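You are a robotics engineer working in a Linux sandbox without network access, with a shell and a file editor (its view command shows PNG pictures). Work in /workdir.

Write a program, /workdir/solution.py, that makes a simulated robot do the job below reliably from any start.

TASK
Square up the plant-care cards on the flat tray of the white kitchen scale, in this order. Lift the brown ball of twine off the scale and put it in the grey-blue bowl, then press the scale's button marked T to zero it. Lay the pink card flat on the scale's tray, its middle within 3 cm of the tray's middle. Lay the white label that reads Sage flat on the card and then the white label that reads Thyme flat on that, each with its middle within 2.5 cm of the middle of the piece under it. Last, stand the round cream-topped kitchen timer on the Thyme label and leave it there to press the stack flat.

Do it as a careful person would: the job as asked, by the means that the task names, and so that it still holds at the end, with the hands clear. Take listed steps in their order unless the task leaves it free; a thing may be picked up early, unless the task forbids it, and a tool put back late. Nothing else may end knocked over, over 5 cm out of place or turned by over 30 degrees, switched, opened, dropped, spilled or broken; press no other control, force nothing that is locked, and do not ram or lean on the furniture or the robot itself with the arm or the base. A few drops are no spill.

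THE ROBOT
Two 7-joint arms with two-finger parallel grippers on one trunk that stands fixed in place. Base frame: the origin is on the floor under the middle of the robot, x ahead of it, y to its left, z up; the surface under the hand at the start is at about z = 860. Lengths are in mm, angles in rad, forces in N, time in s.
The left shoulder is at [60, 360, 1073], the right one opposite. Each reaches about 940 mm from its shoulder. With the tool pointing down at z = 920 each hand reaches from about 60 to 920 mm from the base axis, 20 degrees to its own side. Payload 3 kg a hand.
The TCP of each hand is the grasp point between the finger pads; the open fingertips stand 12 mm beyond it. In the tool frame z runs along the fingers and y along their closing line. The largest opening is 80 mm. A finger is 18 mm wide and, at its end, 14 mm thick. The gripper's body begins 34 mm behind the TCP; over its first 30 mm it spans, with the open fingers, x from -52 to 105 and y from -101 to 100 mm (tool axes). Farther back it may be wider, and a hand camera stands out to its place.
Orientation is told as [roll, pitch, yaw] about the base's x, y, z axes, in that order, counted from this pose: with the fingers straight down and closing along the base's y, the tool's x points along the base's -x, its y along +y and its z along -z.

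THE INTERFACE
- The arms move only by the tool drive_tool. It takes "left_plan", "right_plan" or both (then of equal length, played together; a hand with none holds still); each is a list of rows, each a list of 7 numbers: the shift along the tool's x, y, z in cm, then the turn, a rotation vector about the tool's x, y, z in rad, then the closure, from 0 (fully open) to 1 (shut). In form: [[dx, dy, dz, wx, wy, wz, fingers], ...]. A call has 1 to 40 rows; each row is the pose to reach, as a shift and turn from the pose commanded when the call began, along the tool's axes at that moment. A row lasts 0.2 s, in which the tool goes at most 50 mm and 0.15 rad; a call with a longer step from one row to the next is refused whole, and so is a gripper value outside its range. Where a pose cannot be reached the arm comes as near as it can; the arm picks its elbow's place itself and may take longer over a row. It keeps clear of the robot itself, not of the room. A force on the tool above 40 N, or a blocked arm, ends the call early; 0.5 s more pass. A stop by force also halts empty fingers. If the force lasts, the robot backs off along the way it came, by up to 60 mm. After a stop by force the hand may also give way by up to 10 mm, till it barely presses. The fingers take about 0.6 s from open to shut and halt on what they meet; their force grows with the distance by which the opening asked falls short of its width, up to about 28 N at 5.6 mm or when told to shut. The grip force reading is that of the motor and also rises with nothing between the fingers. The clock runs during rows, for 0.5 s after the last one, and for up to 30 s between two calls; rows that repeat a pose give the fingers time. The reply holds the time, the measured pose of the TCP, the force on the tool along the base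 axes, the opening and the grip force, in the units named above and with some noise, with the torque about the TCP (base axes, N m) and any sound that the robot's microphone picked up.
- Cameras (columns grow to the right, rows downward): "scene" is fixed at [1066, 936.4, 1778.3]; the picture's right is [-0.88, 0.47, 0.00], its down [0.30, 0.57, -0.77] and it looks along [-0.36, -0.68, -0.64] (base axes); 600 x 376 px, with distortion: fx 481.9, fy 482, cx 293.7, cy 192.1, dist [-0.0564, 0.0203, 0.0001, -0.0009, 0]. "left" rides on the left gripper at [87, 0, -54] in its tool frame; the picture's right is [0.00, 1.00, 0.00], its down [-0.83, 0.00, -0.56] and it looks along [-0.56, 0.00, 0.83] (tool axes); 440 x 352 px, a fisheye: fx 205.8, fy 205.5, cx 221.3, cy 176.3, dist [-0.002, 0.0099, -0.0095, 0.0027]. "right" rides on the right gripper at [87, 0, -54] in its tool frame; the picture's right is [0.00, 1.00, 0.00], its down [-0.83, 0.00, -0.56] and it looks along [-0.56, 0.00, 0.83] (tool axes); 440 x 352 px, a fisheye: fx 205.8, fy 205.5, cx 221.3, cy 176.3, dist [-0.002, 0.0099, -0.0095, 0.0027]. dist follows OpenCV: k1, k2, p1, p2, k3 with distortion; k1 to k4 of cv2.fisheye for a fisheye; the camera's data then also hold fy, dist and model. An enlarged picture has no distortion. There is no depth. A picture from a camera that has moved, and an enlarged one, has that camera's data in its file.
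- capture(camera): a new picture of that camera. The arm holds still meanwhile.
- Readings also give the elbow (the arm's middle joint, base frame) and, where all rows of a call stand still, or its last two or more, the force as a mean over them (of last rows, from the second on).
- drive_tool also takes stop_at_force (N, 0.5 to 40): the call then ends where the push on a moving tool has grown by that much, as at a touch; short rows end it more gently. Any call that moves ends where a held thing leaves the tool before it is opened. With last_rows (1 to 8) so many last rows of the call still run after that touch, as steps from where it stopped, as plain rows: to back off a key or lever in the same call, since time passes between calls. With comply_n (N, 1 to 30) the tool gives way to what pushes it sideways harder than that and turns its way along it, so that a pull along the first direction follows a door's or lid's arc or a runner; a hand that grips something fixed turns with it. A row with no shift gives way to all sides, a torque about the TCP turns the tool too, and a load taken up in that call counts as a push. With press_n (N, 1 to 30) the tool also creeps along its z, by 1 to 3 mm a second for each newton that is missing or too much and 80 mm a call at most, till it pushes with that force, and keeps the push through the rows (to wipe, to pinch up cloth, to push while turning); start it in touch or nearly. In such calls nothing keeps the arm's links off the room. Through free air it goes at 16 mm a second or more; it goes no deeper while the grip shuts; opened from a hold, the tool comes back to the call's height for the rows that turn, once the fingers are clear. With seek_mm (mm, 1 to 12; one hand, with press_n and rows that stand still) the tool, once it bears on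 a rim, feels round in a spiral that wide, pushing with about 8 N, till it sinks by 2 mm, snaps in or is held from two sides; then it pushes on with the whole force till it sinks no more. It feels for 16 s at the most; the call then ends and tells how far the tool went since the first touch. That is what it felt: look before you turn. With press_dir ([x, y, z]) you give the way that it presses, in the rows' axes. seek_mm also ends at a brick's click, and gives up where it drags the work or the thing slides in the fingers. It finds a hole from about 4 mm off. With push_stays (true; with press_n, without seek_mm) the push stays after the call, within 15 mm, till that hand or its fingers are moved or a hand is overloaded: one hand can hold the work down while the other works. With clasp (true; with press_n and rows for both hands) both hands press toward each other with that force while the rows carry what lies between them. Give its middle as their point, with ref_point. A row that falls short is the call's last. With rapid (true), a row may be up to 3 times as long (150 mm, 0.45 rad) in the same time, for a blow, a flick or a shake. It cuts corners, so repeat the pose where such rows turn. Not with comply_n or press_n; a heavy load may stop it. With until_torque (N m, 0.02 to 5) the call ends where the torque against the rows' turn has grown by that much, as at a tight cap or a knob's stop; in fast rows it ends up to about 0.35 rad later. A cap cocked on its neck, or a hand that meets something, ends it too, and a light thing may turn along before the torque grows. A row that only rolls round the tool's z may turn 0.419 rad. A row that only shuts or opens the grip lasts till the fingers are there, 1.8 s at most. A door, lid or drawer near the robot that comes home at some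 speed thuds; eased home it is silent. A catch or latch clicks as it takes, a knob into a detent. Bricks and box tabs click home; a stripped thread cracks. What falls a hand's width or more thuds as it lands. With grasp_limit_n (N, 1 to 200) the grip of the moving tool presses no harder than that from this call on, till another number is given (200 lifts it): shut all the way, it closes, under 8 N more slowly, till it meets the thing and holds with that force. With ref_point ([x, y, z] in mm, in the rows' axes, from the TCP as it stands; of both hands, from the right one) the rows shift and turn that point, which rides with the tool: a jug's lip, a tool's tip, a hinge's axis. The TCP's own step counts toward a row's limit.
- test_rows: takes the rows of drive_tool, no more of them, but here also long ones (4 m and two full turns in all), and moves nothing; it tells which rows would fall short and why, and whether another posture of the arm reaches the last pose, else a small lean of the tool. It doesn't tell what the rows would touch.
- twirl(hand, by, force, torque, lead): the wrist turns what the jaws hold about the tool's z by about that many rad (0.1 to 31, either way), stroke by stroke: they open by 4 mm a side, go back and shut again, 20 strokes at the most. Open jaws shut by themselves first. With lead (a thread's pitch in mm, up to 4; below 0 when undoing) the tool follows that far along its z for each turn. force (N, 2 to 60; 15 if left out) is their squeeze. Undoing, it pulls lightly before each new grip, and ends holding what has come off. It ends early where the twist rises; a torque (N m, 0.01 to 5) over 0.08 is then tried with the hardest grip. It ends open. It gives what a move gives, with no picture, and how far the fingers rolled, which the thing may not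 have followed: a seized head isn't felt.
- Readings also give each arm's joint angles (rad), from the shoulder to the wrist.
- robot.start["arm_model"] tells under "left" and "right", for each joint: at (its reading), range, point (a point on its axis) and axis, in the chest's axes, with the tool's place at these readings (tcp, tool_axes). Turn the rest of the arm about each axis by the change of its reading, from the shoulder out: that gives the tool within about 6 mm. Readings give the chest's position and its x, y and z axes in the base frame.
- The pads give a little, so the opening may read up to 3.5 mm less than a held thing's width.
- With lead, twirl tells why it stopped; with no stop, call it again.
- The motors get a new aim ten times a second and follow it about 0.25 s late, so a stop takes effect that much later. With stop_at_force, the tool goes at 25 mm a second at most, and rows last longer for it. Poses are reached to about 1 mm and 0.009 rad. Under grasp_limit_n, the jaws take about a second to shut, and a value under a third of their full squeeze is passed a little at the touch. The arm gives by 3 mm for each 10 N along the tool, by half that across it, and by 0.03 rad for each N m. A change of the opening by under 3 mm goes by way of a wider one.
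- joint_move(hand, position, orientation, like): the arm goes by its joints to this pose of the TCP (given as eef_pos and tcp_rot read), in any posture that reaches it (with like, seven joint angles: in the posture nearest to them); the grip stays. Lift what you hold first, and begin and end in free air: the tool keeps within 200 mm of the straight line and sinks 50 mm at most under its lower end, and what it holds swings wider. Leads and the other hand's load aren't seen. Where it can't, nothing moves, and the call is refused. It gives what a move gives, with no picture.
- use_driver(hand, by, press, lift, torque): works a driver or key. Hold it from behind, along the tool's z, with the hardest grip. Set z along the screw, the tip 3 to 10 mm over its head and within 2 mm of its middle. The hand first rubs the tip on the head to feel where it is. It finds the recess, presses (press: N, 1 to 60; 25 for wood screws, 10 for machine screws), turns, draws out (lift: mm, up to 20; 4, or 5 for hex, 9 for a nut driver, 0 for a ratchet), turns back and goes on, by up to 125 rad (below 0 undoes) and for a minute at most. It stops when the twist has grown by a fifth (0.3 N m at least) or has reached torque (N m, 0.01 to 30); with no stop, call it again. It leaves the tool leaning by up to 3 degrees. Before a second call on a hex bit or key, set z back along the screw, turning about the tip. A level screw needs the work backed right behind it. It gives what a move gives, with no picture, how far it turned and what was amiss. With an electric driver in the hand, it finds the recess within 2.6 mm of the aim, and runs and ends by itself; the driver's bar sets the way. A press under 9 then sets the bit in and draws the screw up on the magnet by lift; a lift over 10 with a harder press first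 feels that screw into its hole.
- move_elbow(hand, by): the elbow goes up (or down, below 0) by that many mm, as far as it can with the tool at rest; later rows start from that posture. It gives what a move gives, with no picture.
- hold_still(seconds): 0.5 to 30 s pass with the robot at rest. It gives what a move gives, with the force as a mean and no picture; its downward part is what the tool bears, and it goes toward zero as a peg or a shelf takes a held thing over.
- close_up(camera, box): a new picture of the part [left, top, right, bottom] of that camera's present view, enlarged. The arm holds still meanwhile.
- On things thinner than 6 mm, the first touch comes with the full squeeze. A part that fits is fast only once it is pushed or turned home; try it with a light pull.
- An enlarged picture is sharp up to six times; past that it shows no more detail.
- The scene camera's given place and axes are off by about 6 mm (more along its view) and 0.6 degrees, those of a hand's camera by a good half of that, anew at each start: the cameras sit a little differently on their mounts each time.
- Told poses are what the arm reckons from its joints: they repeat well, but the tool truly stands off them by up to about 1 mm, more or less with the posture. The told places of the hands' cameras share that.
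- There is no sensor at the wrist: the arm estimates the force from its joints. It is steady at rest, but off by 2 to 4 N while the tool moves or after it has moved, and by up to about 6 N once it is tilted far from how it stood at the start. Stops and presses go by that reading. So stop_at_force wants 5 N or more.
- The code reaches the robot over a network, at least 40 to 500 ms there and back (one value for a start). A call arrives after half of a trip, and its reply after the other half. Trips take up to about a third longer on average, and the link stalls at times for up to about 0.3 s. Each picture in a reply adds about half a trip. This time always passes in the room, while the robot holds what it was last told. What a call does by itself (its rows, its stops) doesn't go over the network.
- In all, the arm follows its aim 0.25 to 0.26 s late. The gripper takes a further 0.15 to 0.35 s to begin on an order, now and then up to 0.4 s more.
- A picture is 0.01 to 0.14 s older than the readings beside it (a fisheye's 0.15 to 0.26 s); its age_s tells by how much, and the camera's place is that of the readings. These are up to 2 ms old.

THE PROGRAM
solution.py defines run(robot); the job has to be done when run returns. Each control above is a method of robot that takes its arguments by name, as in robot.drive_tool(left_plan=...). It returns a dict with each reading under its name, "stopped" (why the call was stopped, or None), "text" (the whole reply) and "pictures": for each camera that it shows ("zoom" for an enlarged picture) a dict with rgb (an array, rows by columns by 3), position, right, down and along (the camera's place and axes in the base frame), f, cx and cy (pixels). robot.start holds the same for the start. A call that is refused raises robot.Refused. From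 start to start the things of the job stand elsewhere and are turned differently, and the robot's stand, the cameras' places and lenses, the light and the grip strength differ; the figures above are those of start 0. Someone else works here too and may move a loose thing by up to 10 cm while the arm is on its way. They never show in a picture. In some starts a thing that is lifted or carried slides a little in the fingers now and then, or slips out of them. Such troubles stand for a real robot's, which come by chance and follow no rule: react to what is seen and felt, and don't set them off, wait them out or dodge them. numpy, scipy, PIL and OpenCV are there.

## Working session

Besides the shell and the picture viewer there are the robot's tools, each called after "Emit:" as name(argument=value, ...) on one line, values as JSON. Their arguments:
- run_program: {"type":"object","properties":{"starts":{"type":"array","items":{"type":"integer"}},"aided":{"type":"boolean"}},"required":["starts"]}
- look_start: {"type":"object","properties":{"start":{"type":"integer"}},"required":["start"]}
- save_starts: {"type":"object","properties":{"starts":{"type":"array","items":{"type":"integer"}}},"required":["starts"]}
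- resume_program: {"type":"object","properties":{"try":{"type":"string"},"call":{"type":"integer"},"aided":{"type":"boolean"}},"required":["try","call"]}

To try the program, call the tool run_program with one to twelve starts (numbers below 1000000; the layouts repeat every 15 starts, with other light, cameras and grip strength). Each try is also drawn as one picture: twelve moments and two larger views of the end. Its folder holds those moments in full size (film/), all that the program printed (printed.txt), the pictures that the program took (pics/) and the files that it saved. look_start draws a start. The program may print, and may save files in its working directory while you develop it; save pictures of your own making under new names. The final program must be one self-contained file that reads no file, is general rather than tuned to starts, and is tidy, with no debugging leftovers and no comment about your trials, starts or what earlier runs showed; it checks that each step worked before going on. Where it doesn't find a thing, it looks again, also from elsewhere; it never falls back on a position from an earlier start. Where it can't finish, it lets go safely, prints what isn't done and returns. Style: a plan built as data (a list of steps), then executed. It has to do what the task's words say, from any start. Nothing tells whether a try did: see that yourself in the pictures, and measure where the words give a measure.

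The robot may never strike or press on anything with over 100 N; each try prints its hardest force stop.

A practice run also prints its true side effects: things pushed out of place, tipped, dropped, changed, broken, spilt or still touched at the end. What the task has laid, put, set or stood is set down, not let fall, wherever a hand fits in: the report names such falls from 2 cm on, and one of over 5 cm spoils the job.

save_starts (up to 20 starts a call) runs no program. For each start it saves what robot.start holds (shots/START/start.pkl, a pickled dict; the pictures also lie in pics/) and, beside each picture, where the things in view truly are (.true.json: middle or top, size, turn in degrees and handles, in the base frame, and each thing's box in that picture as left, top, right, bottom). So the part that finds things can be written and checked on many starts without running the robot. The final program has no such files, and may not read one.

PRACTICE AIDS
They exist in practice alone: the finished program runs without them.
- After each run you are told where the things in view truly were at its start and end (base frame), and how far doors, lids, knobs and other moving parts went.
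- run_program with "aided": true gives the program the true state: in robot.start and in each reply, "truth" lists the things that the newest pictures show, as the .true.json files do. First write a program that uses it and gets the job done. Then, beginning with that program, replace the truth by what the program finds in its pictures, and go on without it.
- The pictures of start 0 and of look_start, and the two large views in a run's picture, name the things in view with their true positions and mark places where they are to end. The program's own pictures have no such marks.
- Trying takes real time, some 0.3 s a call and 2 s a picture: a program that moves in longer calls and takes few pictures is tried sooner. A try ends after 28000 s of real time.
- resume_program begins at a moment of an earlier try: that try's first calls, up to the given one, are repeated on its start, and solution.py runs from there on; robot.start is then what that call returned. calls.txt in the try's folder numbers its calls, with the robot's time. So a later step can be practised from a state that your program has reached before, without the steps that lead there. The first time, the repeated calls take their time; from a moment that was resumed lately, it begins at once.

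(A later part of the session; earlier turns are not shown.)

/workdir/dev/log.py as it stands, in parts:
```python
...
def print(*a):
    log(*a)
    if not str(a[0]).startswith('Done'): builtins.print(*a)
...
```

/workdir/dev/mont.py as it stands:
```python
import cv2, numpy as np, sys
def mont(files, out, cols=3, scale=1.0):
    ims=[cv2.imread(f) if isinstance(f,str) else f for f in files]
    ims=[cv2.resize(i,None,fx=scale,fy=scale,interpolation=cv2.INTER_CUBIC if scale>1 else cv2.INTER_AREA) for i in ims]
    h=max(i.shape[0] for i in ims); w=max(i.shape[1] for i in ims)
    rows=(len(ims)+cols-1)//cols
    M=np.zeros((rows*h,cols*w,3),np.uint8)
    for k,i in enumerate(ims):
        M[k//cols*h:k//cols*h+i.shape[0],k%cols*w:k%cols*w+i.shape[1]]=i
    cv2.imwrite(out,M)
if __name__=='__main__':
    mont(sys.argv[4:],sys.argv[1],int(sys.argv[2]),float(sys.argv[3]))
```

Emit:
run_program(starts=[100,101,102,103,104,105,106,107,108,109,110,111])

```text
start 100: the program ran to its end; ended at 396 s after 184 calls; force stops 0; side effects: none; picture: runs/025_start100/film.png
truly, at the start (base frame, mm): ball of twine middle [710.0, -60.0, 913.0], turned -90.0 degrees; soaking bowl middle [779.0, 245.0, 890.0], turned -39.0 degrees; kitchen scale tare button middle [604.0, -115.0, 879.0], slid to -0.0 (shut 0.0, open 2.0); index card middle [653.0, -319.0, 861.0], turned 0.0 degrees; kitchen scale pan top [708.0, -60.0, 878.0], turned -90.0 degrees; sage plant label middle [622.0, 97.0, 861.0], turned 0.0 degrees; thyme plant label middle [619.0, 372.0, 861.0], turned 0.0 degrees; kitchen timer middle [806.0, -238.0, 877.0], turned 22.0 degrees; kitchen scale middle [690.0, -60.0, 869.0], turned -90.0 degrees; dial middle [806.0, -238.0, 908.0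], turned to 0.0 degrees (shut 0.0, open 355.0)
truly, at the end (base frame, mm): ball of twine middle [770.0, 248.0, 899.0], turned -66.0 degrees; soaking bowl middle [779.0, 245.0, 890.0], turned -39.0 degrees; kitchen scale tare button middle [604.0, -115.0, 879.0], slid to -0.0 (shut 0.0, open 2.0); index card middle [701.0, -60.0, 879.0], turned -1.0 degrees; kitchen scale pan top [708.0, -60.0, 878.0], turned -90.0 degrees; sage plant label middle [701.0, -60.0, 880.0], turned 89.0 degrees; thyme plant label middle [703.0, -60.0, 882.0], turned 89.0 degrees; kitchen timer middle [692.0, -59.0, 900.0], turned 22.0 degrees; dial middle [692.0, -59.0, 931.0], turned to 0.0 degrees (shut 0.0, open 355.0); kitchen scale middle [690.0, -60.0, 869.0], turned -90.0 degrees
truly, parts that move: kitchen scale tare button slides from 0 (shut) to 2 (open) mm: -0 at the start, -0 to 1.5 on the way, -0 at the end; dial turns from 0 (shut) to 355 (open) degrees: 0 at the start, 0 to 0 on the way, 0 at the end; wire vine sprig turns from 0 (shut) to 80 (open) degrees: 0 at the start, 0 to 0 on the way, 0 at the end; wire vine sprig turns from 0 (shut) to 80 (open) degrees: 0 at the start, 0 to 0 on the way, 0 at the end; wire vine sprig turns from 0 (shut) to 80 (open) degrees: 0 at the start, 0 to 0 on the way, 0 at the end; wire vine sprig turns from 0 (shut) to 80 (open) degrees: 0 at the start, 0 to 0 on the way, 0 at the end; wire vine sprig turns from 0 (shut) to 80 (open) degrees: 0 at the start, 0 to 0 on the way, 0 at the end; wire vine sprig turns from 0 (shut) to 80 (open) degrees: 0 at the start, 0 to 0 on the way, 0 at the end
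Done: look over the table
Done: put the ball of twine in the bowl
Done: press T to zero the scale
Done: lay the card on the tray
Done: lay the Sage label on the card
Done: lay the Thyme label on the Sage label
Done: stand the timer on the Thyme label

start 101: the program ran to its end; ended at 382 s after 197 calls; force stops 0; side effects: none; picture: runs/025_start101/film.png
truly, at the start (base frame, mm): ball of twine middle [710.0, -60.0, 913.0], turned -90.0 degrees; soaking bowl middle [818.0, 180.0, 890.0], turned 165.0 degrees; kitchen scale tare button middle [604.0, -115.0, 879.0], slid to -0.0 (shut 0.0, open 2.0); index card middle [700.0, -196.0, 861.0], turned 0.0 degrees; kitchen scale pan top [708.0, -60.0, 878.0], turned -90.0 degrees; sage plant label middle [625.0, 102.0, 861.0], turned 0.0 degrees; thyme plant label middle [624.0, 270.0, 861.0], turned 0.0 degrees; kitchen timer middle [831.0, -219.0, 877.0], turned -29.0 degrees; dial middle [831.0, -219.0, 908.0], turned to 0.0 degrees (shut 0.0, open 355.0); kitchen scale middle [690.0, -60.0, 869.0], turned -90.0 degrees
truly, at the end (base frame, mm): ball of twine middle [810.0, 183.0, 899.0], turned -72.0 degrees; soaking bowl middle [818.0, 180.0, 890.0], turned 165.0 degrees; kitchen scale tare button middle [604.0, -115.0, 879.0], slid to -0.0 (shut 0.0, open 2.0); index card middle [704.0, -60.0, 879.0], turned -1.0 degrees; kitchen scale pan top [708.0, -60.0, 878.0], turned -90.0 degrees; sage plant label middle [705.0, -60.0, 880.0], turned 89.0 degrees; thyme plant label middle [706.0, -60.0, 882.0], turned 89.0 degrees; kitchen timer middle [695.0, -59.0, 900.0], turned -29.0 degrees; dial middle [695.0, -59.0, 931.0], turned to 0.0 degrees (shut 0.0, open 355.0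); kitchen scale middle [690.0, -60.0, 869.0], turned -90.0 degrees
truly, parts that move: kitchen scale tare button slides from 0 (shut) to 2 (open) mm: -0 at the start, -0 to 1.5 on the way, -0 at the end; dial turns from 0 (shut) to 355 (open) degrees: 0 at the start, 0 to 0 on the way, 0 at the end; wire vine sprig turns from 0 (shut) to 80 (open) degrees: 0 at the start, 0 to 0 on the way, 0 at the end; wire vine sprig turns from 0 (shut) to 80 (open) degrees: 0 at the start, 0 to 0 on the way, 0 at the end; wire vine sprig turns from 0 (shut) to 80 (open) degrees: 0 at the start, 0 to 0 on the way, 0 at the end; wire vine sprig turns from 0 (shut) to 80 (open) degrees: 0 at the start, 0 to 0 on the way, 0 at the end; wire vine sprig turns from 0 (shut) to 80 (open) degrees: 0 at the start, 0 to 0 on the way, 0 at the end; wire vine sprig turns from 0 (shut) to 80 (open) degrees: 0 at the start, 0 to 0 on the way, 0 at the end
Done: look over the table
Done: put the ball of twine in the bowl
Done: press T to zero the scale
Done: lay the card on the tray
Done: lay the Sage label on the card
Done: lay the Thyme label on the Sage label
Done: stand the timer on the Thyme label

start 102: the program ran to its end; ended at 505 s after 238 calls; force stops 0; side effects: none; picture: runs/025_start102/film.png
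truly, at the start (base frame, mm): ball of twine middle [760.0, -10.0, 913.0], turned -90.0 degrees; soaking bowl middle [840.0, 180.0, 890.0], turned -90.0 degrees; kitchen scale tare button middle [654.0, -65.0, 879.0], slid to -0.0 (shut 0.0, open 2.0); index card middle [721.0, -177.0, 861.0], turned 0.0 degrees; kitchen scale pan top [758.0, -10.0, 878.0], turned -90.0 degrees; sage plant label middle [699.0, 289.0, 861.0], turned 0.0 degrees; thyme plant label middle [768.0, 379.0, 861.0], turned 0.0 degrees; kitchen timer middle [872.0, -172.0, 877.0], turned 135.0 degrees; dial middle [872.0, -172.0, 908.0], turned to 0.0 degrees (shut 0.0, open 355.0); kitchen scale middle [740.0, -10.0, 869.0], turned -90.0 degrees
truly, at the end (base frame, mm): ball of twine middle [832.0, 183.0, 899.0], turned -112.0 degrees; soaking bowl middle [840.0, 180.0, 890.0], turned -90.0 degrees; kitchen scale tare button middle [654.0, -65.0, 879.0], slid to -0.0 (shut 0.0, open 2.0); index card middle [752.0, -11.0, 879.0], turned -1.0 degrees; kitchen scale pan top [758.0, -10.0, 878.0], turned -90.0 degrees; sage plant label middle [751.0, -8.0, 880.0], turned 89.0 degrees; thyme plant label middle [752.0, -8.0, 882.0], turned 90.0 degrees; kitchen timer middle [742.0, -9.0, 900.0], turned 135.0 degrees
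truly, parts that move: kitchen scale tare button slides from 0 (shut) to 2 (open) mm: -0 at the start, -0 to 1.5 on the way, -0 at the end; dial turns from 0 (shut) to 355 (open) degrees: 0 at the start, 0 to 0 on the way, 0 at the end; wire vine sprig turns from 0 (shut) to 80 (open) degrees: 0 at the start, 0 to 0 on the way, 0 at the end; wire vine sprig turns from 0 (shut) to 80 (open) degrees: 0 at the start, 0 to 0 on the way, 0 at the end; wire vine sprig turns from 0 (shut) to 80 (open) degrees: 0 at the start, 0 to 0 on the way, 0 at the end; wire vine sprig turns from 0 (shut) to 80 (open) degrees: 0 at the start, 0 to 0 on the way, 0 at the end; wire vine sprig turns from 0 (shut) to 80 (open) degrees: 0 at the start, 0 to 0 on the way, 0 at the end; wire vine sprig turns from 0 (shut) to 80 (open) degrees: 0 at the start, 0 to 0 on the way, 0 at the end
Done: look over the table
While trying to put the ball of twine in the bowl: the ball is no longer where it was
Done: put the ball of twine in the bowl
Done: press T to zero the scale
Done: lay the card on the tray
Done: lay the Sage label on the card
Done: lay the Thyme label on the Sage label
Done: stand the timer on the Thyme label

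start 103: the program ran to its end; ended at 424 s after 195 calls; force stops 0; side effects: none; picture: runs/025_start103/film.png
truly, at the start (base frame, mm): ball of twine middle [710.0, -110.0, 913.0], turned -90.0 degrees; soaking bowl middle [798.0, 192.0, 890.0], turned -80.0 degrees; kitchen scale tare button middle [604.0, -165.0, 879.0], slid to -0.0 (shut 0.0, open 2.0); index card middle [635.0, -374.0, 861.0], turned 0.0 degrees; kitchen scale pan top [708.0, -110.0, 878.0], turned -90.0 degrees; sage plant label middle [598.0, 151.0, 861.0], turned 0.0 degrees; thyme plant label middle [622.0, 428.0, 861.0], turned 0.0 degrees; kitchen timer middle [767.0, -331.0, 877.0], turned -105.0 degrees; dial middle [767.0, -331.0, 908.0], turned to 0.0 degrees (shut 0.0, open 355.0); kitchen scale middle [690.0, -110.0, 869.0], turned -90.0 degrees
truly, at the end (base frame, mm): ball of twine middle [785.0, 197.0, 899.0], turned -67.0 degrees; soaking bowl middle [798.0, 192.0, 890.0], turned -80.0 degrees; kitchen scale tare button middle [604.0, -165.0, 879.0], slid to -0.0 (shut 0.0, open 2.0); index card middle [708.0, -111.0, 879.0], turned -1.0 degrees; kitchen scale pan top [708.0, -110.0, 878.0], turned -90.0 degrees; sage plant label middle [708.0, -109.0, 880.0], turned -91.0 degrees; thyme plant label middle [710.0, -110.0, 882.0], turned -91.0 degrees; kitchen timer middle [725.0, -113.0, 900.0], turned -105.0 degrees; dial middle [725.0, -113.0, 931.0], turned to 0.0 degrees (shut 0.0, open 355.0); kitchen scale middle [690.0, -110.0, 869.0], turned -90.0 degrees
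truly, parts that move: kitchen scale tare button slides from 0 (shut) to 2 (open) mm: -0 at the start, -0 to 1.5 on the way, -0 at the end; dial turns from 0 (shut) to 355 (open) degrees: 0 at the start, 0 to 0 on the way, 0 at the end; wire vine sprig turns from 0 (shut) to 80 (open) degrees: 0 at the start, 0 to 0 on the way, 0 at the end; wire vine sprig turns from 0 (shut) to 80 (open) degrees: 0 at the start, 0 to 0 on the way, 0 at the end; wire vine sprig turns from 0 (shut) to 80 (open) degrees: 0 at the start, 0 to 0 on the way, 0 at the end; wire vine sprig turns from 0 (shut) to 80 (open) degrees: 0 at the start, 0 to 0 on the way, 0 at the end; wire vine sprig turns from 0 (shut) to 80 (open) degrees: 0 at the start, 0 to 0 on the way, 0 at the end; wire vine sprig turns from 0 (shut) to 80 (open) degrees: 0 at the start, 0 to 0 on the way, 0 at the end
Done: look over the table
Done: put the ball of twine in the bowl
Done: press T to zero the scale
Done: lay the card on the tray
Done: lay the Sage label on the card
Done: lay the Thyme label on the Sage label
Done: stand the timer on the Thyme label

start 104: the program ran to its end; ended at 503 s after 217 calls; force stops 0; side effects: none; picture: runs/025_start104/film.png
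truly, at the start (base frame, mm): ball of twine middle [660.0, -110.0, 913.0], turned -90.0 degrees; soaking bowl middle [745.0, 188.0, 890.0], turned -119.0 degrees; kitchen scale tare button middle [554.0, -165.0, 879.0], slid to -0.0 (shut 0.0, open 2.0); index card middle [627.0, -342.0, 861.0], turned 0.0 degrees; kitchen scale pan top [658.0, -110.0, 878.0], turned -90.0 degrees; sage plant label middle [590.0, 70.0, 861.0], turned 0.0 degrees; thyme plant label middle [564.0, 206.0, 861.0], turned 0.0 degrees; kitchen timer middle [755.0, -372.0, 877.0], turned 126.0 degrees; dial middle [755.0, -372.0, 908.0], turned to 0.0 degrees (shut 0.0, open 355.0); kitchen scale middle [640.0, -110.0, 869.0], turned -90.0 degrees; mini pumpkin middle [861.0, -410.0, 893.0], turned -166.0 degrees
truly, at the end (base frame, mm): ball of twine middle [735.0, 191.0, 899.0], turned -66.0 degrees; soaking bowl middle [745.0, 188.0, 890.0], turned -119.0 degrees; kitchen scale tare button middle [554.0, -165.0, 879.0], slid to -0.0 (shut 0.0, open 2.0); index card middle [657.0, -110.0, 879.0], turned -5.0 degrees; kitchen scale pan top [658.0, -110.0, 878.0], turned -90.0 degrees; sage plant label middle [657.0, -110.0, 880.0], turned 85.0 degrees; thyme plant label middle [656.0, -110.0, 882.0], turned 77.0 degrees; kitchen timer middle [650.0, -109.0, 900.0], turned 126.0 degrees; dial middle [650.0, -109.0, 931.0], turned to 0.0 degrees (shut 0.0, open 355.0); kitchen scale middle [640.0, -110.0, 869.0], turned -90.0 degrees; mini pumpkin middle [861.0, -410.0, 893.0], turned -166.0 degrees
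truly, parts that move: kitchen scale tare button slides from 0 (shut) to 2 (open) mm: -0 at the start, -0 to 1.5 on the way, -0 at the end; dial turns from 0 (shut) to 355 (open) degrees: 0 at the start, 0 to 0 on the way, 0 at the end; wire vine sprig turns from 0 (shut) to 80 (open) degrees: 0 at the start, 0 to 0 on the way, 0 at the end; wire vine sprig turns from 0 (shut) to 80 (open) degrees: 0 at the start, 0 to 0 on the way, 0 at the end; wire vine sprig turns from 0 (shut) to 80 (open) degrees: 0 at the start, 0 to 0 on the way, 0 at the end; wire vine sprig turns from 0 (shut) to 80 (open) degrees: 0 at the start, 0 to 0 on the way, 0 at the end; wire vine sprig turns from 0 (shut) to 80 (open) degrees: 0 at the start, 0 to 0 on the way, 0 at the end; wire vine sprig turns from 0 (shut) to 80 (open) degrees: 0 at the start, 0 to 0 on the way, 0 at the end
Done: look over the table
Done: put the ball of twine in the bowl
Done: press T to zero the scale
Done: lay the card on the tray
Done: lay the Sage label on the card
Done: lay the Thyme label on the Sage label
Done: stand the timer on the Thyme label

start 105: the program ran to its end; ended at 449 s after 194 calls; force stops 0; side effects: none; picture: runs/025_start105/film.png
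truly, at the start (base frame, mm): ball of twine middle [710.0, -60.0, 913.0], turned -90.0 degrees; soaking bowl middle [805.0, 149.0, 890.0], turned -165.0 degrees; kitchen scale tare button middle [604.0, -115.0, 879.0], slid to -0.0 (shut 0.0, open 2.0); index card middle [695.0, -253.0, 861.0], turned 0.0 degrees; kitchen scale pan top [708.0, -60.0, 878.0], turned -90.0 degrees; sage plant label middle [605.0, 100.0, 861.0], turned 0.0 degrees; thyme plant label middle [691.0, 334.0, 861.0], turned 0.0 degrees; kitchen timer middle [809.0, -301.0, 877.0], turned 170.0 degrees; dial middle [809.0, -301.0, 908.0], turned to 0.0 degrees (shut 0.0, open 355.0); kitchen scale middle [690.0, -60.0, 869.0], turned -90.0 degrees
truly, at the end (base frame, mm): ball of twine middle [796.0, 152.0, 899.0], turned -73.0 degrees; soaking bowl middle [805.0, 149.0, 890.0], turned -165.0 degrees; kitchen scale tare button middle [604.0, -115.0, 879.0], slid to -0.0 (shut 0.0, open 2.0); index card middle [701.0, -59.0, 879.0], turned -1.0 degrees; kitchen scale pan top [708.0, -60.0, 878.0], turned -90.0 degrees; sage plant label middle [702.0, -58.0, 880.0], turned 89.0 degrees; thyme plant label middle [703.0, -58.0, 882.0], turned 90.0 degrees; kitchen timer middle [692.0, -60.0, 900.0], turned 170.0 degrees; dial middle [692.0, -60.0, 931.0], turned to 0.0 degrees (shut 0.0, open 355.0); kitchen scale middle [690.0, -60.0, 869.0], turned -90.0 degrees
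truly, parts that move: kitchen scale tare button slides from 0 (shut) to 2 (open) mm: -0 at the start, -0 to 1.4 on the way, -0 at the end; dial turns from 0 (shut) to 355 (open) degrees: 0 at the start, 0 to 0 on the way, 0 at the end; wire vine sprig turns from 0 (shut) to 80 (open) degrees: 0 at the start, 0 to 0 on the way, 0 at the end; wire vine sprig turns from 0 (shut) to 80 (open) degrees: 0 at the start, 0 to 0 on the way, 0 at the end; wire vine sprig turns from 0 (shut) to 80 (open) degrees: 0 at the start, 0 to 0 on the way, 0 at the end; wire vine sprig turns from 0 (shut) to 80 (open) degrees: 0 at the start, 0 to 0 on the way, 0 at the end; wire vine sprig turns from 0 (shut) to 80 (open) degrees: 0 at the start, 0 to 0 on the way, 0 at the end; wire vine sprig turns from 0 (shut) to 80 (open) degrees: 0 at the start, 0 to 0 on the way, 0 at the end
Done: look over the table
Done: put the ball of twine in the bowl
Done: press T to zero the scale
Done: lay the card on the tray
Done: lay the Sage label on the card
Done: lay the Thyme label on the Sage label
Done: stand the timer on the Thyme label

start 106: the program ran to its end; ended at 418 s after 199 calls; force stops 0; side effects: none; picture: runs/025_start106/film.png
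truly, at the start (base frame, mm): ball of twine middle [710.0, -10.0, 913.0], turned -90.0 degrees; soaking bowl middle [799.0, 206.0, 890.0], turned 106.0 degrees; kitchen scale tare button middle [604.0, -65.0, 879.0], slid to -0.0 (shut 0.0, open 2.0); index card middle [699.0, -213.0, 861.0], turned 0.0 degrees; kitchen scale pan top [708.0, -10.0, 878.0], turned -90.0 degrees; sage plant label middle [624.0, 252.0, 861.0], turned 0.0 degrees; thyme plant label middle [679.0, 410.0, 861.0], turned 0.0 degrees; kitchen timer middle [808.0, -243.0, 877.0], turned -127.0 degrees; dial middle [808.0, -243.0, 908.0], turned to 0.0 degrees (shut 0.0, open 355.0); kitchen scale middle [690.0, -10.0, 869.0], turned -90.0 degrees; mini pumpkin middle [911.0, -310.0, 893.0], turned -166.0 degrees; mini pumpkin middle [960.0, -140.0, 893.0], turned -27.0 degrees
truly, at the end (base frame, mm): ball of twine middle [789.0, 209.0, 899.0], turned -72.0 degrees; soaking bowl middle [799.0, 206.0, 890.0], turned 106.0 degrees; kitchen scale tare button middle [604.0, -65.0, 879.0], slid to -0.0 (shut 0.0, open 2.0); index card middle [706.0, -10.0, 879.0], turned -2.0 degrees; kitchen scale pan top [708.0, -10.0, 878.0], turned -90.0 degrees; sage plant label middle [706.0, -9.0, 880.0], turned -92.0 degrees; thyme plant label middle [706.0, -10.0, 882.0], turned -92.0 degrees; kitchen timer middle [719.0, -10.0, 900.0], turned -126.0 degrees
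truly, parts that move: kitchen scale tare button slides from 0 (shut) to 2 (open) mm: -0 at the start, -0 to 1.4 on the way, -0 at the end; dial turns from 0 (shut) to 355 (open) degrees: 0 at the start, 0 to 0 on the way, 0 at the end; wire vine sprig turns from 0 (shut) to 80 (open) degrees: 0 at the start, 0 to 0 on the way, 0 at the end; wire vine sprig turns from 0 (shut) to 80 (open) degrees: 0 at the start, 0 to 0 on the way, 0 at the end; wire vine sprig turns from 0 (shut) to 80 (open) degrees: 0 at the start, 0 to 0 on the way, 0 at the end; wire vine sprig turns from 0 (shut) to 80 (open) degrees: 0 at the start, 0 to 0 on the way, 0 at the end; wire vine sprig turns from 0 (shut) to 80 (open) degrees: 0 at the start, 0 to 0 on the way, 0 at the end; wire vine sprig turns from 0 (shut) to 80 (open) degrees: 0 at the start, 0 to 0 on the way, 0 at the end
Done: look over the table
Done: put the ball of twine in the bowl
Done: press T to zero the scale
Done: lay the card on the tray
Done: lay the Sage label on the card
Done: lay the Thyme label on the Sage label
Done: stand the timer on the Thyme label

start 107: the program ran to its end; ended at 398 s after 194 calls; force stops 0; side effects: none; picture: runs/025_start107/film.png
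truly, at the start (base frame, mm): ball of twine middle [710.0, -10.0, 913.0], turned -90.0 degrees; soaking bowl middle [787.0, 211.0, 890.0], turned 66.0 degrees; kitchen scale tare button middle [604.0, -65.0, 879.0], slid to -0.0 (shut 0.0, open 2.0); index card middle [615.0, -264.0, 861.0], turned 0.0 degrees; kitchen scale pan top [708.0, -10.0, 878.0], turned -90.0 degrees; sage plant label middle [602.0, 251.0, 861.0], turned 0.0 degrees; thyme plant label middle [657.0, 429.0, 861.0], turned 0.0 degrees; kitchen timer middle [718.0, -145.0, 877.0], turned 173.0 degrees; dial middle [718.0, -145.0, 908.0], turned to 0.0 degrees (shut 0.0, open 355.0); kitchen scale middle [690.0, -10.0, 869.0], turned -90.0 degrees
truly, at the end (base frame, mm): ball of twine middle [778.0, 213.0, 899.0], turned -72.0 degrees; soaking bowl middle [787.0, 211.0, 890.0], turned 66.0 degrees; kitchen scale tare button middle [604.0, -65.0, 879.0], slid to -0.0 (shut 0.0, open 2.0); index card middle [709.0, -11.0, 879.0], turned -1.0 degrees; kitchen scale pan top [708.0, -10.0, 878.0], turned -90.0 degrees; sage plant label middle [709.0, -10.0, 880.0], turned -91.0 degrees; thyme plant label middle [709.0, -11.0, 882.0], turned -91.0 degrees; kitchen timer middle [722.0, -13.0, 900.0], turned 174.0 degrees
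truly, parts that move: kitchen scale tare button slides from 0 (shut) to 2 (open) mm: -0 at the start, -0 to 1.5 on the way, -0 at the end; dial turns from 0 (shut) to 355 (open) degrees: 0 at the start, 0 to 0 on the way, 0 at the end; wire vine sprig turns from 0 (shut) to 80 (open) degrees: 0 at the start, 0 to 0 on the way, 0 at the end; wire vine sprig turns from 0 (shut) to 80 (open) degrees: 0 at the start, 0 to 0 on the way, 0 at the end; wire vine sprig turns from 0 (shut) to 80 (open) degrees: 0 at the start, 0 to 0 on the way, 0 at the end; wire vine sprig turns from 0 (shut) to 80 (open) degrees: 0 at the start, 0 to 0 on the way, 0 at the end; wire vine sprig turns from 0 (shut) to 80 (open) degrees: 0 at the start, 0 to 0 on the way, 0 at the end; wire vine sprig turns from 0 (shut) to 80 (open) degrees: 0 at the start, 0 to 0 on the way, 0 at the end
Done: look over the table
Done: put the ball of twine in the bowl
Done: press T to zero the scale
Done: lay the card on the tray
Done: lay the Sage label on the card
Done: lay the Thyme label on the Sage label
Done: stand the timer on the Thyme label

start 108: the program ran to its end; ended at 366 s after 187 calls; force stops 0; side effects: none; picture: runs/025_start108/film.png
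truly, at the start (base frame, mm): ball of twine middle [710.0, -60.0, 913.0], turned -90.0 degrees; soaking bowl middle [799.0, 162.0, 890.0], turned 169.0 degrees; kitchen scale tare button middle [604.0, -115.0, 879.0], slid to -0.0 (shut 0.0, open 2.0); index card middle [633.0, -314.0, 861.0], turned 0.0 degrees; kitchen scale pan top [708.0, -60.0, 878.0], turned -90.0 degrees; sage plant label middle [624.0, 109.0, 861.0], turned 0.0 degrees; thyme plant label middle [676.0, 427.0, 861.0], turned 0.0 degrees; kitchen timer middle [787.0, -213.0, 877.0], turned 92.0 degrees; dial middle [787.0, -213.0, 908.0], turned to 0.0 degrees (shut 0.0, open 355.0); kitchen scale middle [690.0, -60.0, 869.0], turned -90.0 degrees
truly, at the end (base frame, mm): ball of twine middle [789.0, 165.0, 899.0], turned -71.0 degrees; soaking bowl middle [799.0, 162.0, 890.0], turned 169.0 degrees; kitchen scale tare button middle [604.0, -115.0, 879.0], slid to -0.0 (shut 0.0, open 2.0); index card middle [701.0, -59.0, 879.0], turned -1.0 degrees; kitchen scale pan top [708.0, -60.0, 878.0], turned -90.0 degrees; sage plant label middle [700.0, -56.0, 880.0], turned -92.0 degrees; thyme plant label middle [702.0, -58.0, 882.0], turned -92.0 degrees; kitchen timer middle [716.0, -59.0, 900.0], turned 93.0 degrees; dial middle [716.0, -59.0, 931.0], turned to 0.0 degrees (shut 0.0, open 355.0); kitchen scale middle [690.0, -60.0, 869.0], turned -90.0 degrees
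truly, parts that move: kitchen scale tare button slides from 0 (shut) to 2 (open) mm: -0 at the start, -0 to 2 on the way, -0 at the end; dial turns from 0 (shut) to 355 (open) degrees: 0 at the start, 0 to 0 on the way, 0 at the end; wire vine sprig turns from 0 (shut) to 80 (open) degrees: 0 at the start, 0 to 0 on the way, 0 at the end; wire vine sprig turns from 0 (shut) to 80 (open) degrees: 0 at the start, 0 to 0 on the way, 0 at the end; wire vine sprig turns from 0 (shut) to 80 (open) degrees: 0 at the start, 0 to 0 on the way, 0 at the end; wire vine sprig turns from 0 (shut) to 80 (open) degrees: 0 at the start, 0 to 0 on the way, 0 at the end; wire vine sprig turns from 0 (shut) to 80 (open) degrees: 0 at the start, 0 to 0 on the way, 0 at the end; wire vine sprig turns from 0 (shut) to 80 (open) degrees: 0 at the start, 0 to 0 on the way, 0 at the end
Done: look over the table
Done: put the ball of twine in the bowl
Done: press T to zero the scale
Done: lay the card on the tray
Done: lay the Sage label on the card
Done: lay the Thyme label on the Sage label
Done: stand the timer on the Thyme label

start 109: the program ran to its end; ended at 554 s after 297 calls; force stops 0; side effects: none; picture: runs/025_start109/film.png
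truly, at the start (base frame, mm): ball of twine middle [710.0, -110.0, 913.0], turned -90.0 degrees; soaking bowl middle [802.0, 122.0, 890.0], turned 1.0 degrees; kitchen scale tare button middle [604.0, -165.0, 879.0], slid to -0.0 (shut 0.0, open 2.0); index card middle [669.0, -347.0, 861.0], turned 0.0 degrees; kitchen scale pan top [708.0, -110.0, 878.0], turned -90.0 degrees; sage plant label middle [656.0, 98.0, 861.0], turned 0.0 degrees; thyme plant label middle [631.0, 424.0, 861.0], turned 0.0 degrees; kitchen timer middle [758.0, -244.0, 877.0], turned 11.0 degrees; dial middle [758.0, -244.0, 908.0], turned to 0.0 degrees (shut 0.0, open 355.0); kitchen scale middle [690.0, -110.0, 869.0], turned -90.0 degrees
truly, at the end (base frame, mm): ball of twine middle [790.0, 129.0, 899.0], turned -73.0 degrees; soaking bowl middle [802.0, 122.0, 890.0], turned 1.0 degrees; kitchen scale tare button middle [604.0, -165.0, 879.0], slid to -0.0 (shut 0.0, open 2.0); index card middle [702.0, -110.0, 879.0], turned 1.0 degrees; kitchen scale pan top [708.0, -110.0, 878.0], turned -90.0 degrees; sage plant label middle [701.0, -109.0, 880.0], turned 79.0 degrees; thyme plant label middle [701.0, -110.0, 882.0], turned 80.0 degrees; kitchen timer middle [694.0, -108.0, 900.0], turned 11.0 degrees; dial middle [694.0, -108.0, 931.0], turned to 0.0 degrees (shut 0.0, open 355.0); kitchen scale middle [690.0, -110.0, 869.0], turned -90.0 degrees
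truly, parts that move: kitchen scale tare button slides from 0 (shut) to 2 (open) mm: -0 at the start, -0 to 1.5 on the way, -0 at the end; dial turns from 0 (shut) to 355 (open) degrees: 0 at the start, 0 to 0 on the way, 0 at the end; wire vine sprig turns from 0 (shut) to 80 (open) degrees: 0 at the start, 0 to 0 on the way, 0 at the end; wire vine sprig turns from 0 (shut) to 80 (open) degrees: 0 at the start, 0 to 0 on the way, 0 at the end; wire vine sprig turns from 0 (shut) to 80 (open) degrees: 0 at the start, 0 to 0 on the way, 0 at the end; wire vine sprig turns from 0 (shut) to 80 (open) degrees: 0 at the start, 0 to 0 on the way, 0 at the end; wire vine sprig turns from 0 (shut) to 80 (open) degrees: 0 at the start, 0 to 0 on the way, 0 at the end; wire vine sprig turns from 0 (shut) to 80 (open) degrees: 0 at the start, 0 to 0 on the way, 0 at the end
Done: look over the table
Done: put the ball of twine in the bowl
Done: press T to zero the scale
Done: lay the card on the tray
While trying to lay the Sage label on the card: the Sage label slipped out of the fingers
Done: lay the Sage label on the card
Done: lay the Thyme label on the Sage label
Done: stand the timer on the Thyme label

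start 110: the program ran to its end; ended at 397 s after 186 calls; force stops 0; side effects: none; picture: runs/025_start110/film.png
truly, at the start (base frame, mm): ball of twine middle [660.0, -60.0, 913.0], turned -90.0 degrees; soaking bowl middle [696.0, 177.0, 890.0], turned 16.0 degrees; kitchen scale tare button middle [554.0, -115.0, 879.0], slid to -0.0 (shut 0.0, open 2.0); index card middle [583.0, -267.0, 861.0], turned 0.0 degrees; kitchen scale pan top [658.0, -60.0, 878.0], turned -90.0 degrees; sage plant label middle [560.0, 121.0, 861.0], turned 0.0 degrees; thyme plant label middle [642.0, 455.0, 861.0], turned 0.0 degrees; kitchen timer middle [709.0, -266.0, 877.0], turned 146.0 degrees; dial middle [709.0, -266.0, 908.0], turned to 0.0 degrees (shut 0.0, open 355.0); kitchen scale middle [640.0, -60.0, 869.0], turned -90.0 degrees; mini pumpkin middle [861.0, -360.0, 893.0], turned -166.0 degrees
truly, at the end (base frame, mm): ball of twine middle [687.0, 180.0, 899.0], turned -71.0 degrees; soaking bowl middle [696.0, 177.0, 890.0], turned 16.0 degrees; kitchen scale tare button middle [554.0, -115.0, 879.0], slid to -0.0 (shut 0.0, open 2.0); index card middle [655.0, -59.0, 879.0], turned 2.0 degrees; kitchen scale pan top [658.0, -60.0, 878.0], turned -90.0 degrees; sage plant label middle [654.0, -59.0, 880.0], turned -88.0 degrees; thyme plant label middle [654.0, -58.0, 882.0], turned -88.0 degrees; kitchen timer middle [668.0, -58.0, 900.0], turned 146.0 degrees; dial middle [668.0, -58.0, 931.0], turned to 0.1 degrees (shut 0.0, open 355.0); mini pumpkin middle [861.0, -360.0, 893.0], turned -166.0 degrees; kitchen scale middle [640.0, -60.0, 869.0], turned -90.0 degrees
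truly, parts that move: kitchen scale tare button slides from 0 (shut) to 2 (open) mm: -0 at the start, -0 to 1.5 on the way, -0 at the end; dial turns from 0 (shut) to 355 (open) degrees: 0 at the start, 0 to 0.1 on the way, 0.1 at the end; wire vine sprig turns from 0 (shut) to 80 (open) degrees: 0 at the start, 0 to 0 on the way, 0 at the end; wire vine sprig turns from 0 (shut) to 80 (open) degrees: 0 at the start, 0 to 0 on the way, 0 at the end; wire vine sprig turns from 0 (shut) to 80 (open) degrees: 0 at the start, 0 to 0 on the way, 0 at the end; wire vine sprig turns from 0 (shut) to 80 (open) degrees: 0 at the start, 0 to 0 on the way, 0 at the end; wire vine sprig turns from 0 (shut) to 80 (open) degrees: 0 at the start, 0 to 0 on the way, 0 at the end; wire vine sprig turns from 0 (shut) to 80 (open) degrees: 0 at the start, 0 to 0 on the way, 0 at the end
Done: look over the table
Done: put the ball of twine in the bowl
Done: press T to zero the scale
Done: lay the card on the tray
Done: lay the Sage label on the card
Done: lay the Thyme label on the Sage label
Done: stand the timer on the Thyme label

start 111: the program ran to its end; ended at 411 s after 201 calls; force stops 0; side effects: none; picture: runs/025_start111/film.png
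truly, at the start (base frame, mm): ball of twine middle [660.0, -60.0, 913.0], turned -90.0 degrees; soaking bowl middle [777.0, 158.0, 890.0], turned -8.0 degrees; kitchen scale tare button middle [554.0, -115.0, 879.0], slid to -0.0 (shut 0.0, open 2.0); index card middle [617.0, -260.0, 861.0], turned 0.0 degrees; kitchen scale pan top [658.0, -60.0, 878.0], turned -90.0 degrees; sage plant label middle [565.0, 198.0, 861.0], turned 0.0 degrees; thyme plant label middle [711.0, 375.0, 861.0], turned 0.0 degrees; kitchen timer middle [742.0, -310.0, 877.0], turned 46.0 degrees; kitchen scale middle [640.0, -60.0, 869.0], turned -90.0 degrees; dial middle [742.0, -310.0, 908.0], turned to 0.0 degrees (shut 0.0, open 355.0)
truly, at the end (base frame, mm): ball of twine middle [767.0, 161.0, 899.0], turned -71.0 degrees; soaking bowl middle [777.0, 158.0, 890.0], turned -8.0 degrees; kitchen scale tare button middle [554.0, -115.0, 879.0], slid to -0.0 (shut 0.0, open 2.0); index card middle [657.0, -60.0, 879.0], turned -2.0 degrees; kitchen scale pan top [658.0, -60.0, 878.0], turned -90.0 degrees; sage plant label middle [658.0, -57.0, 880.0], turned 88.0 degrees; thyme plant label middle [661.0, -57.0, 882.0], turned 88.0 degrees; kitchen timer middle [649.0, -58.0, 900.0], turned 47.0 degrees; dial middle [649.0, -57.0, 931.0], turned to 0.0 degrees (shut 0.0, open 355.0); mini pumpkin middle [861.0, -360.0, 893.0], turned -166.0 degrees; kitchen scale middle [640.0, -60.0, 869.0], turned -90.0 degrees
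truly, parts that move: kitchen scale tare button slides from 0 (shut) to 2 (open) mm: -0 at the start, -0 to 1.5 on the way, -0 at the end; dial turns from 0 (shut) to 355 (open) degrees: 0 at the start, 0 to 0 on the way, 0 at the end; wire vine sprig turns from 0 (shut) to 80 (open) degrees: 0 at the start, 0 to 0 on the way, 0 at the end; wire vine sprig turns from 0 (shut) to 80 (open) degrees: 0 at the start, 0 to 0 on the way, 0 at the end; wire vine sprig turns from 0 (shut) to 80 (open) degrees: 0 at the start, 0 to 0 on the way, 0 at the end; wire vine sprig turns from 0 (shut) to 80 (open) degrees: 0 at the start, 0 to 0 on the way, 0 at the end; wire vine sprig turns from 0 (shut) to 80 (open) degrees: 0 at the start, 0 to 0 on the way, 0 at the end; wire vine sprig turns from 0 (shut) to 80 (open) degrees: 0 at the start, 0 to 0 on the way, 0 at the end
Done: look over the table
Done: put the ball of twine in the bowl
Done: press T to zero the scale
Done: lay the card on the tray
Done: lay the Sage label on the card
Done: lay the Thyme label on the Sage label
Done: stand the timer on the Thyme label
```

View /workdir/runs/025_start109/film.png

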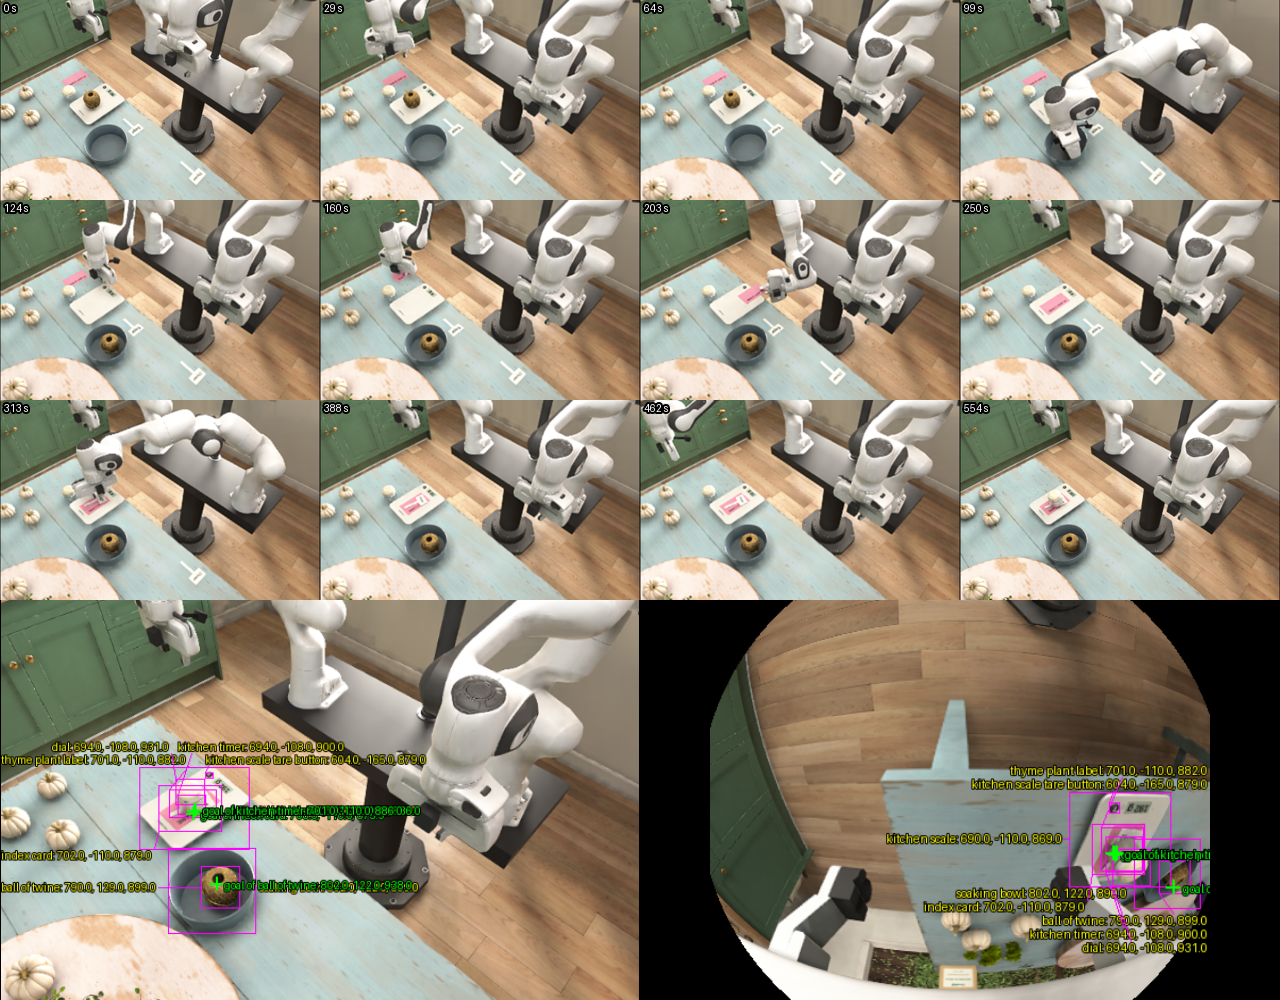

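```bash
cd /workdir; python3 - <<'EOF'
import sys,glob; sys.path.insert(0,'/workdir/dev')
from mont import mont
fs=[sorted(glob.glob(f'/workdir/runs/025_start{s}/film/*.png'))[-1] for s in range(100,112)]
print(fs[0]); 
import cv2
print(cv2.imread(fs[0]).shape)
mont(fs,'/workdir/dev/ends025.png',4,0.62)
EOF
for s in 102 104 109; do echo $s; awk '$4=="close_up"{printf "%s ", $2}' runs/025_start$s/calls.txt; echo; done; ls runs/025_start109/pics | grep -c png
```

```text
/workdir/runs/025_start100/film/11_396s.png
(400, 640, 3)
102
62.0 77.5 82.7 88.8 92.3 95.5 99.3 134.5 137.3 146.3 161.1 172.8 177.6 180.9 202.1 218.0 253.7 275.0 295.3 312.3 329.3 332.2 335.3 353.2 400.6 405.0 408.7 458.7 468.1 500.9 
104
66.9 83.0 89.5 127.9 131.3 139.8 156.2 168.8 174.3 178.0 200.0 217.7 234.1 277.2 302.7 322.9 326.5 330.4 349.2 353.4 394.1 399.2 448.4 457.9 499.1 
109
54.6 67.6 72.4 104.6 106.7 113.9 126.7 138.3 142.3 144.7 163.9 176.7 212.3 231.8 233.9 236.2 254.1 276.8 284.1 291.4 327.8 331.0 335.4 383.8 391.6 394.1 396.0 399.7 402.1 448.5 453.5 457.4 462.7 465.5 469.7 516.2 521.3 550.6 
121
```

```bash
cd /workdir && ls runs/025_start109/pics/*zoom*.png | xargs -n1 basename | tr '\n' ' '; python3 - <<'EOF'
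import sys,glob; sys.path.insert(0,'/workdir/dev')
from mont import mont
import cv2
fs=sorted(glob.glob('/workdir/runs/025_start109/pics/*zoom*.png'))
sel=[fs[i] for i in (6,7,8,9,13,14,15,24,25,26,27,28,29,30,31,32,33,34,35,36)]
ims=[]
for f in sel:
    im=cv2.resize(cv2.imread(f),(240,200)); cv2.putText(im,f.split('/')[-1][:3],(4,18),0,.6,(0,0,255),2); ims.append(im)
mont(ims,'/workdir/dev/m109.png',5,1)
EOF
```

```text
035_zoom.png 044_zoom.png 048_zoom.png 067_zoom.png 070_zoom.png 075_zoom.png 085_zoom.png 089_zoom.png 092_zoom.png 095_zoom.png 106_zoom.png 115_zoom.png 135_zoom.png 145_zoom.png 148_zoom.png 151_zoom.png 156_zoom.png 170_zoom.png 175_zoom.png 179_zoom.png 197_zoom.png 201_zoom.png 204_zoom.png 224_zoom.png 229_zoom.png 232_zoom.png 235_zoom.png 238_zoom.png 241_zoom.png 272_zoom.png 275_zoom.png 278_zoom.png 282_zoom.png 285_zoom.png 288_zoom.png 319_zoom.png 322_zoom.png 335_zoom.png 
```

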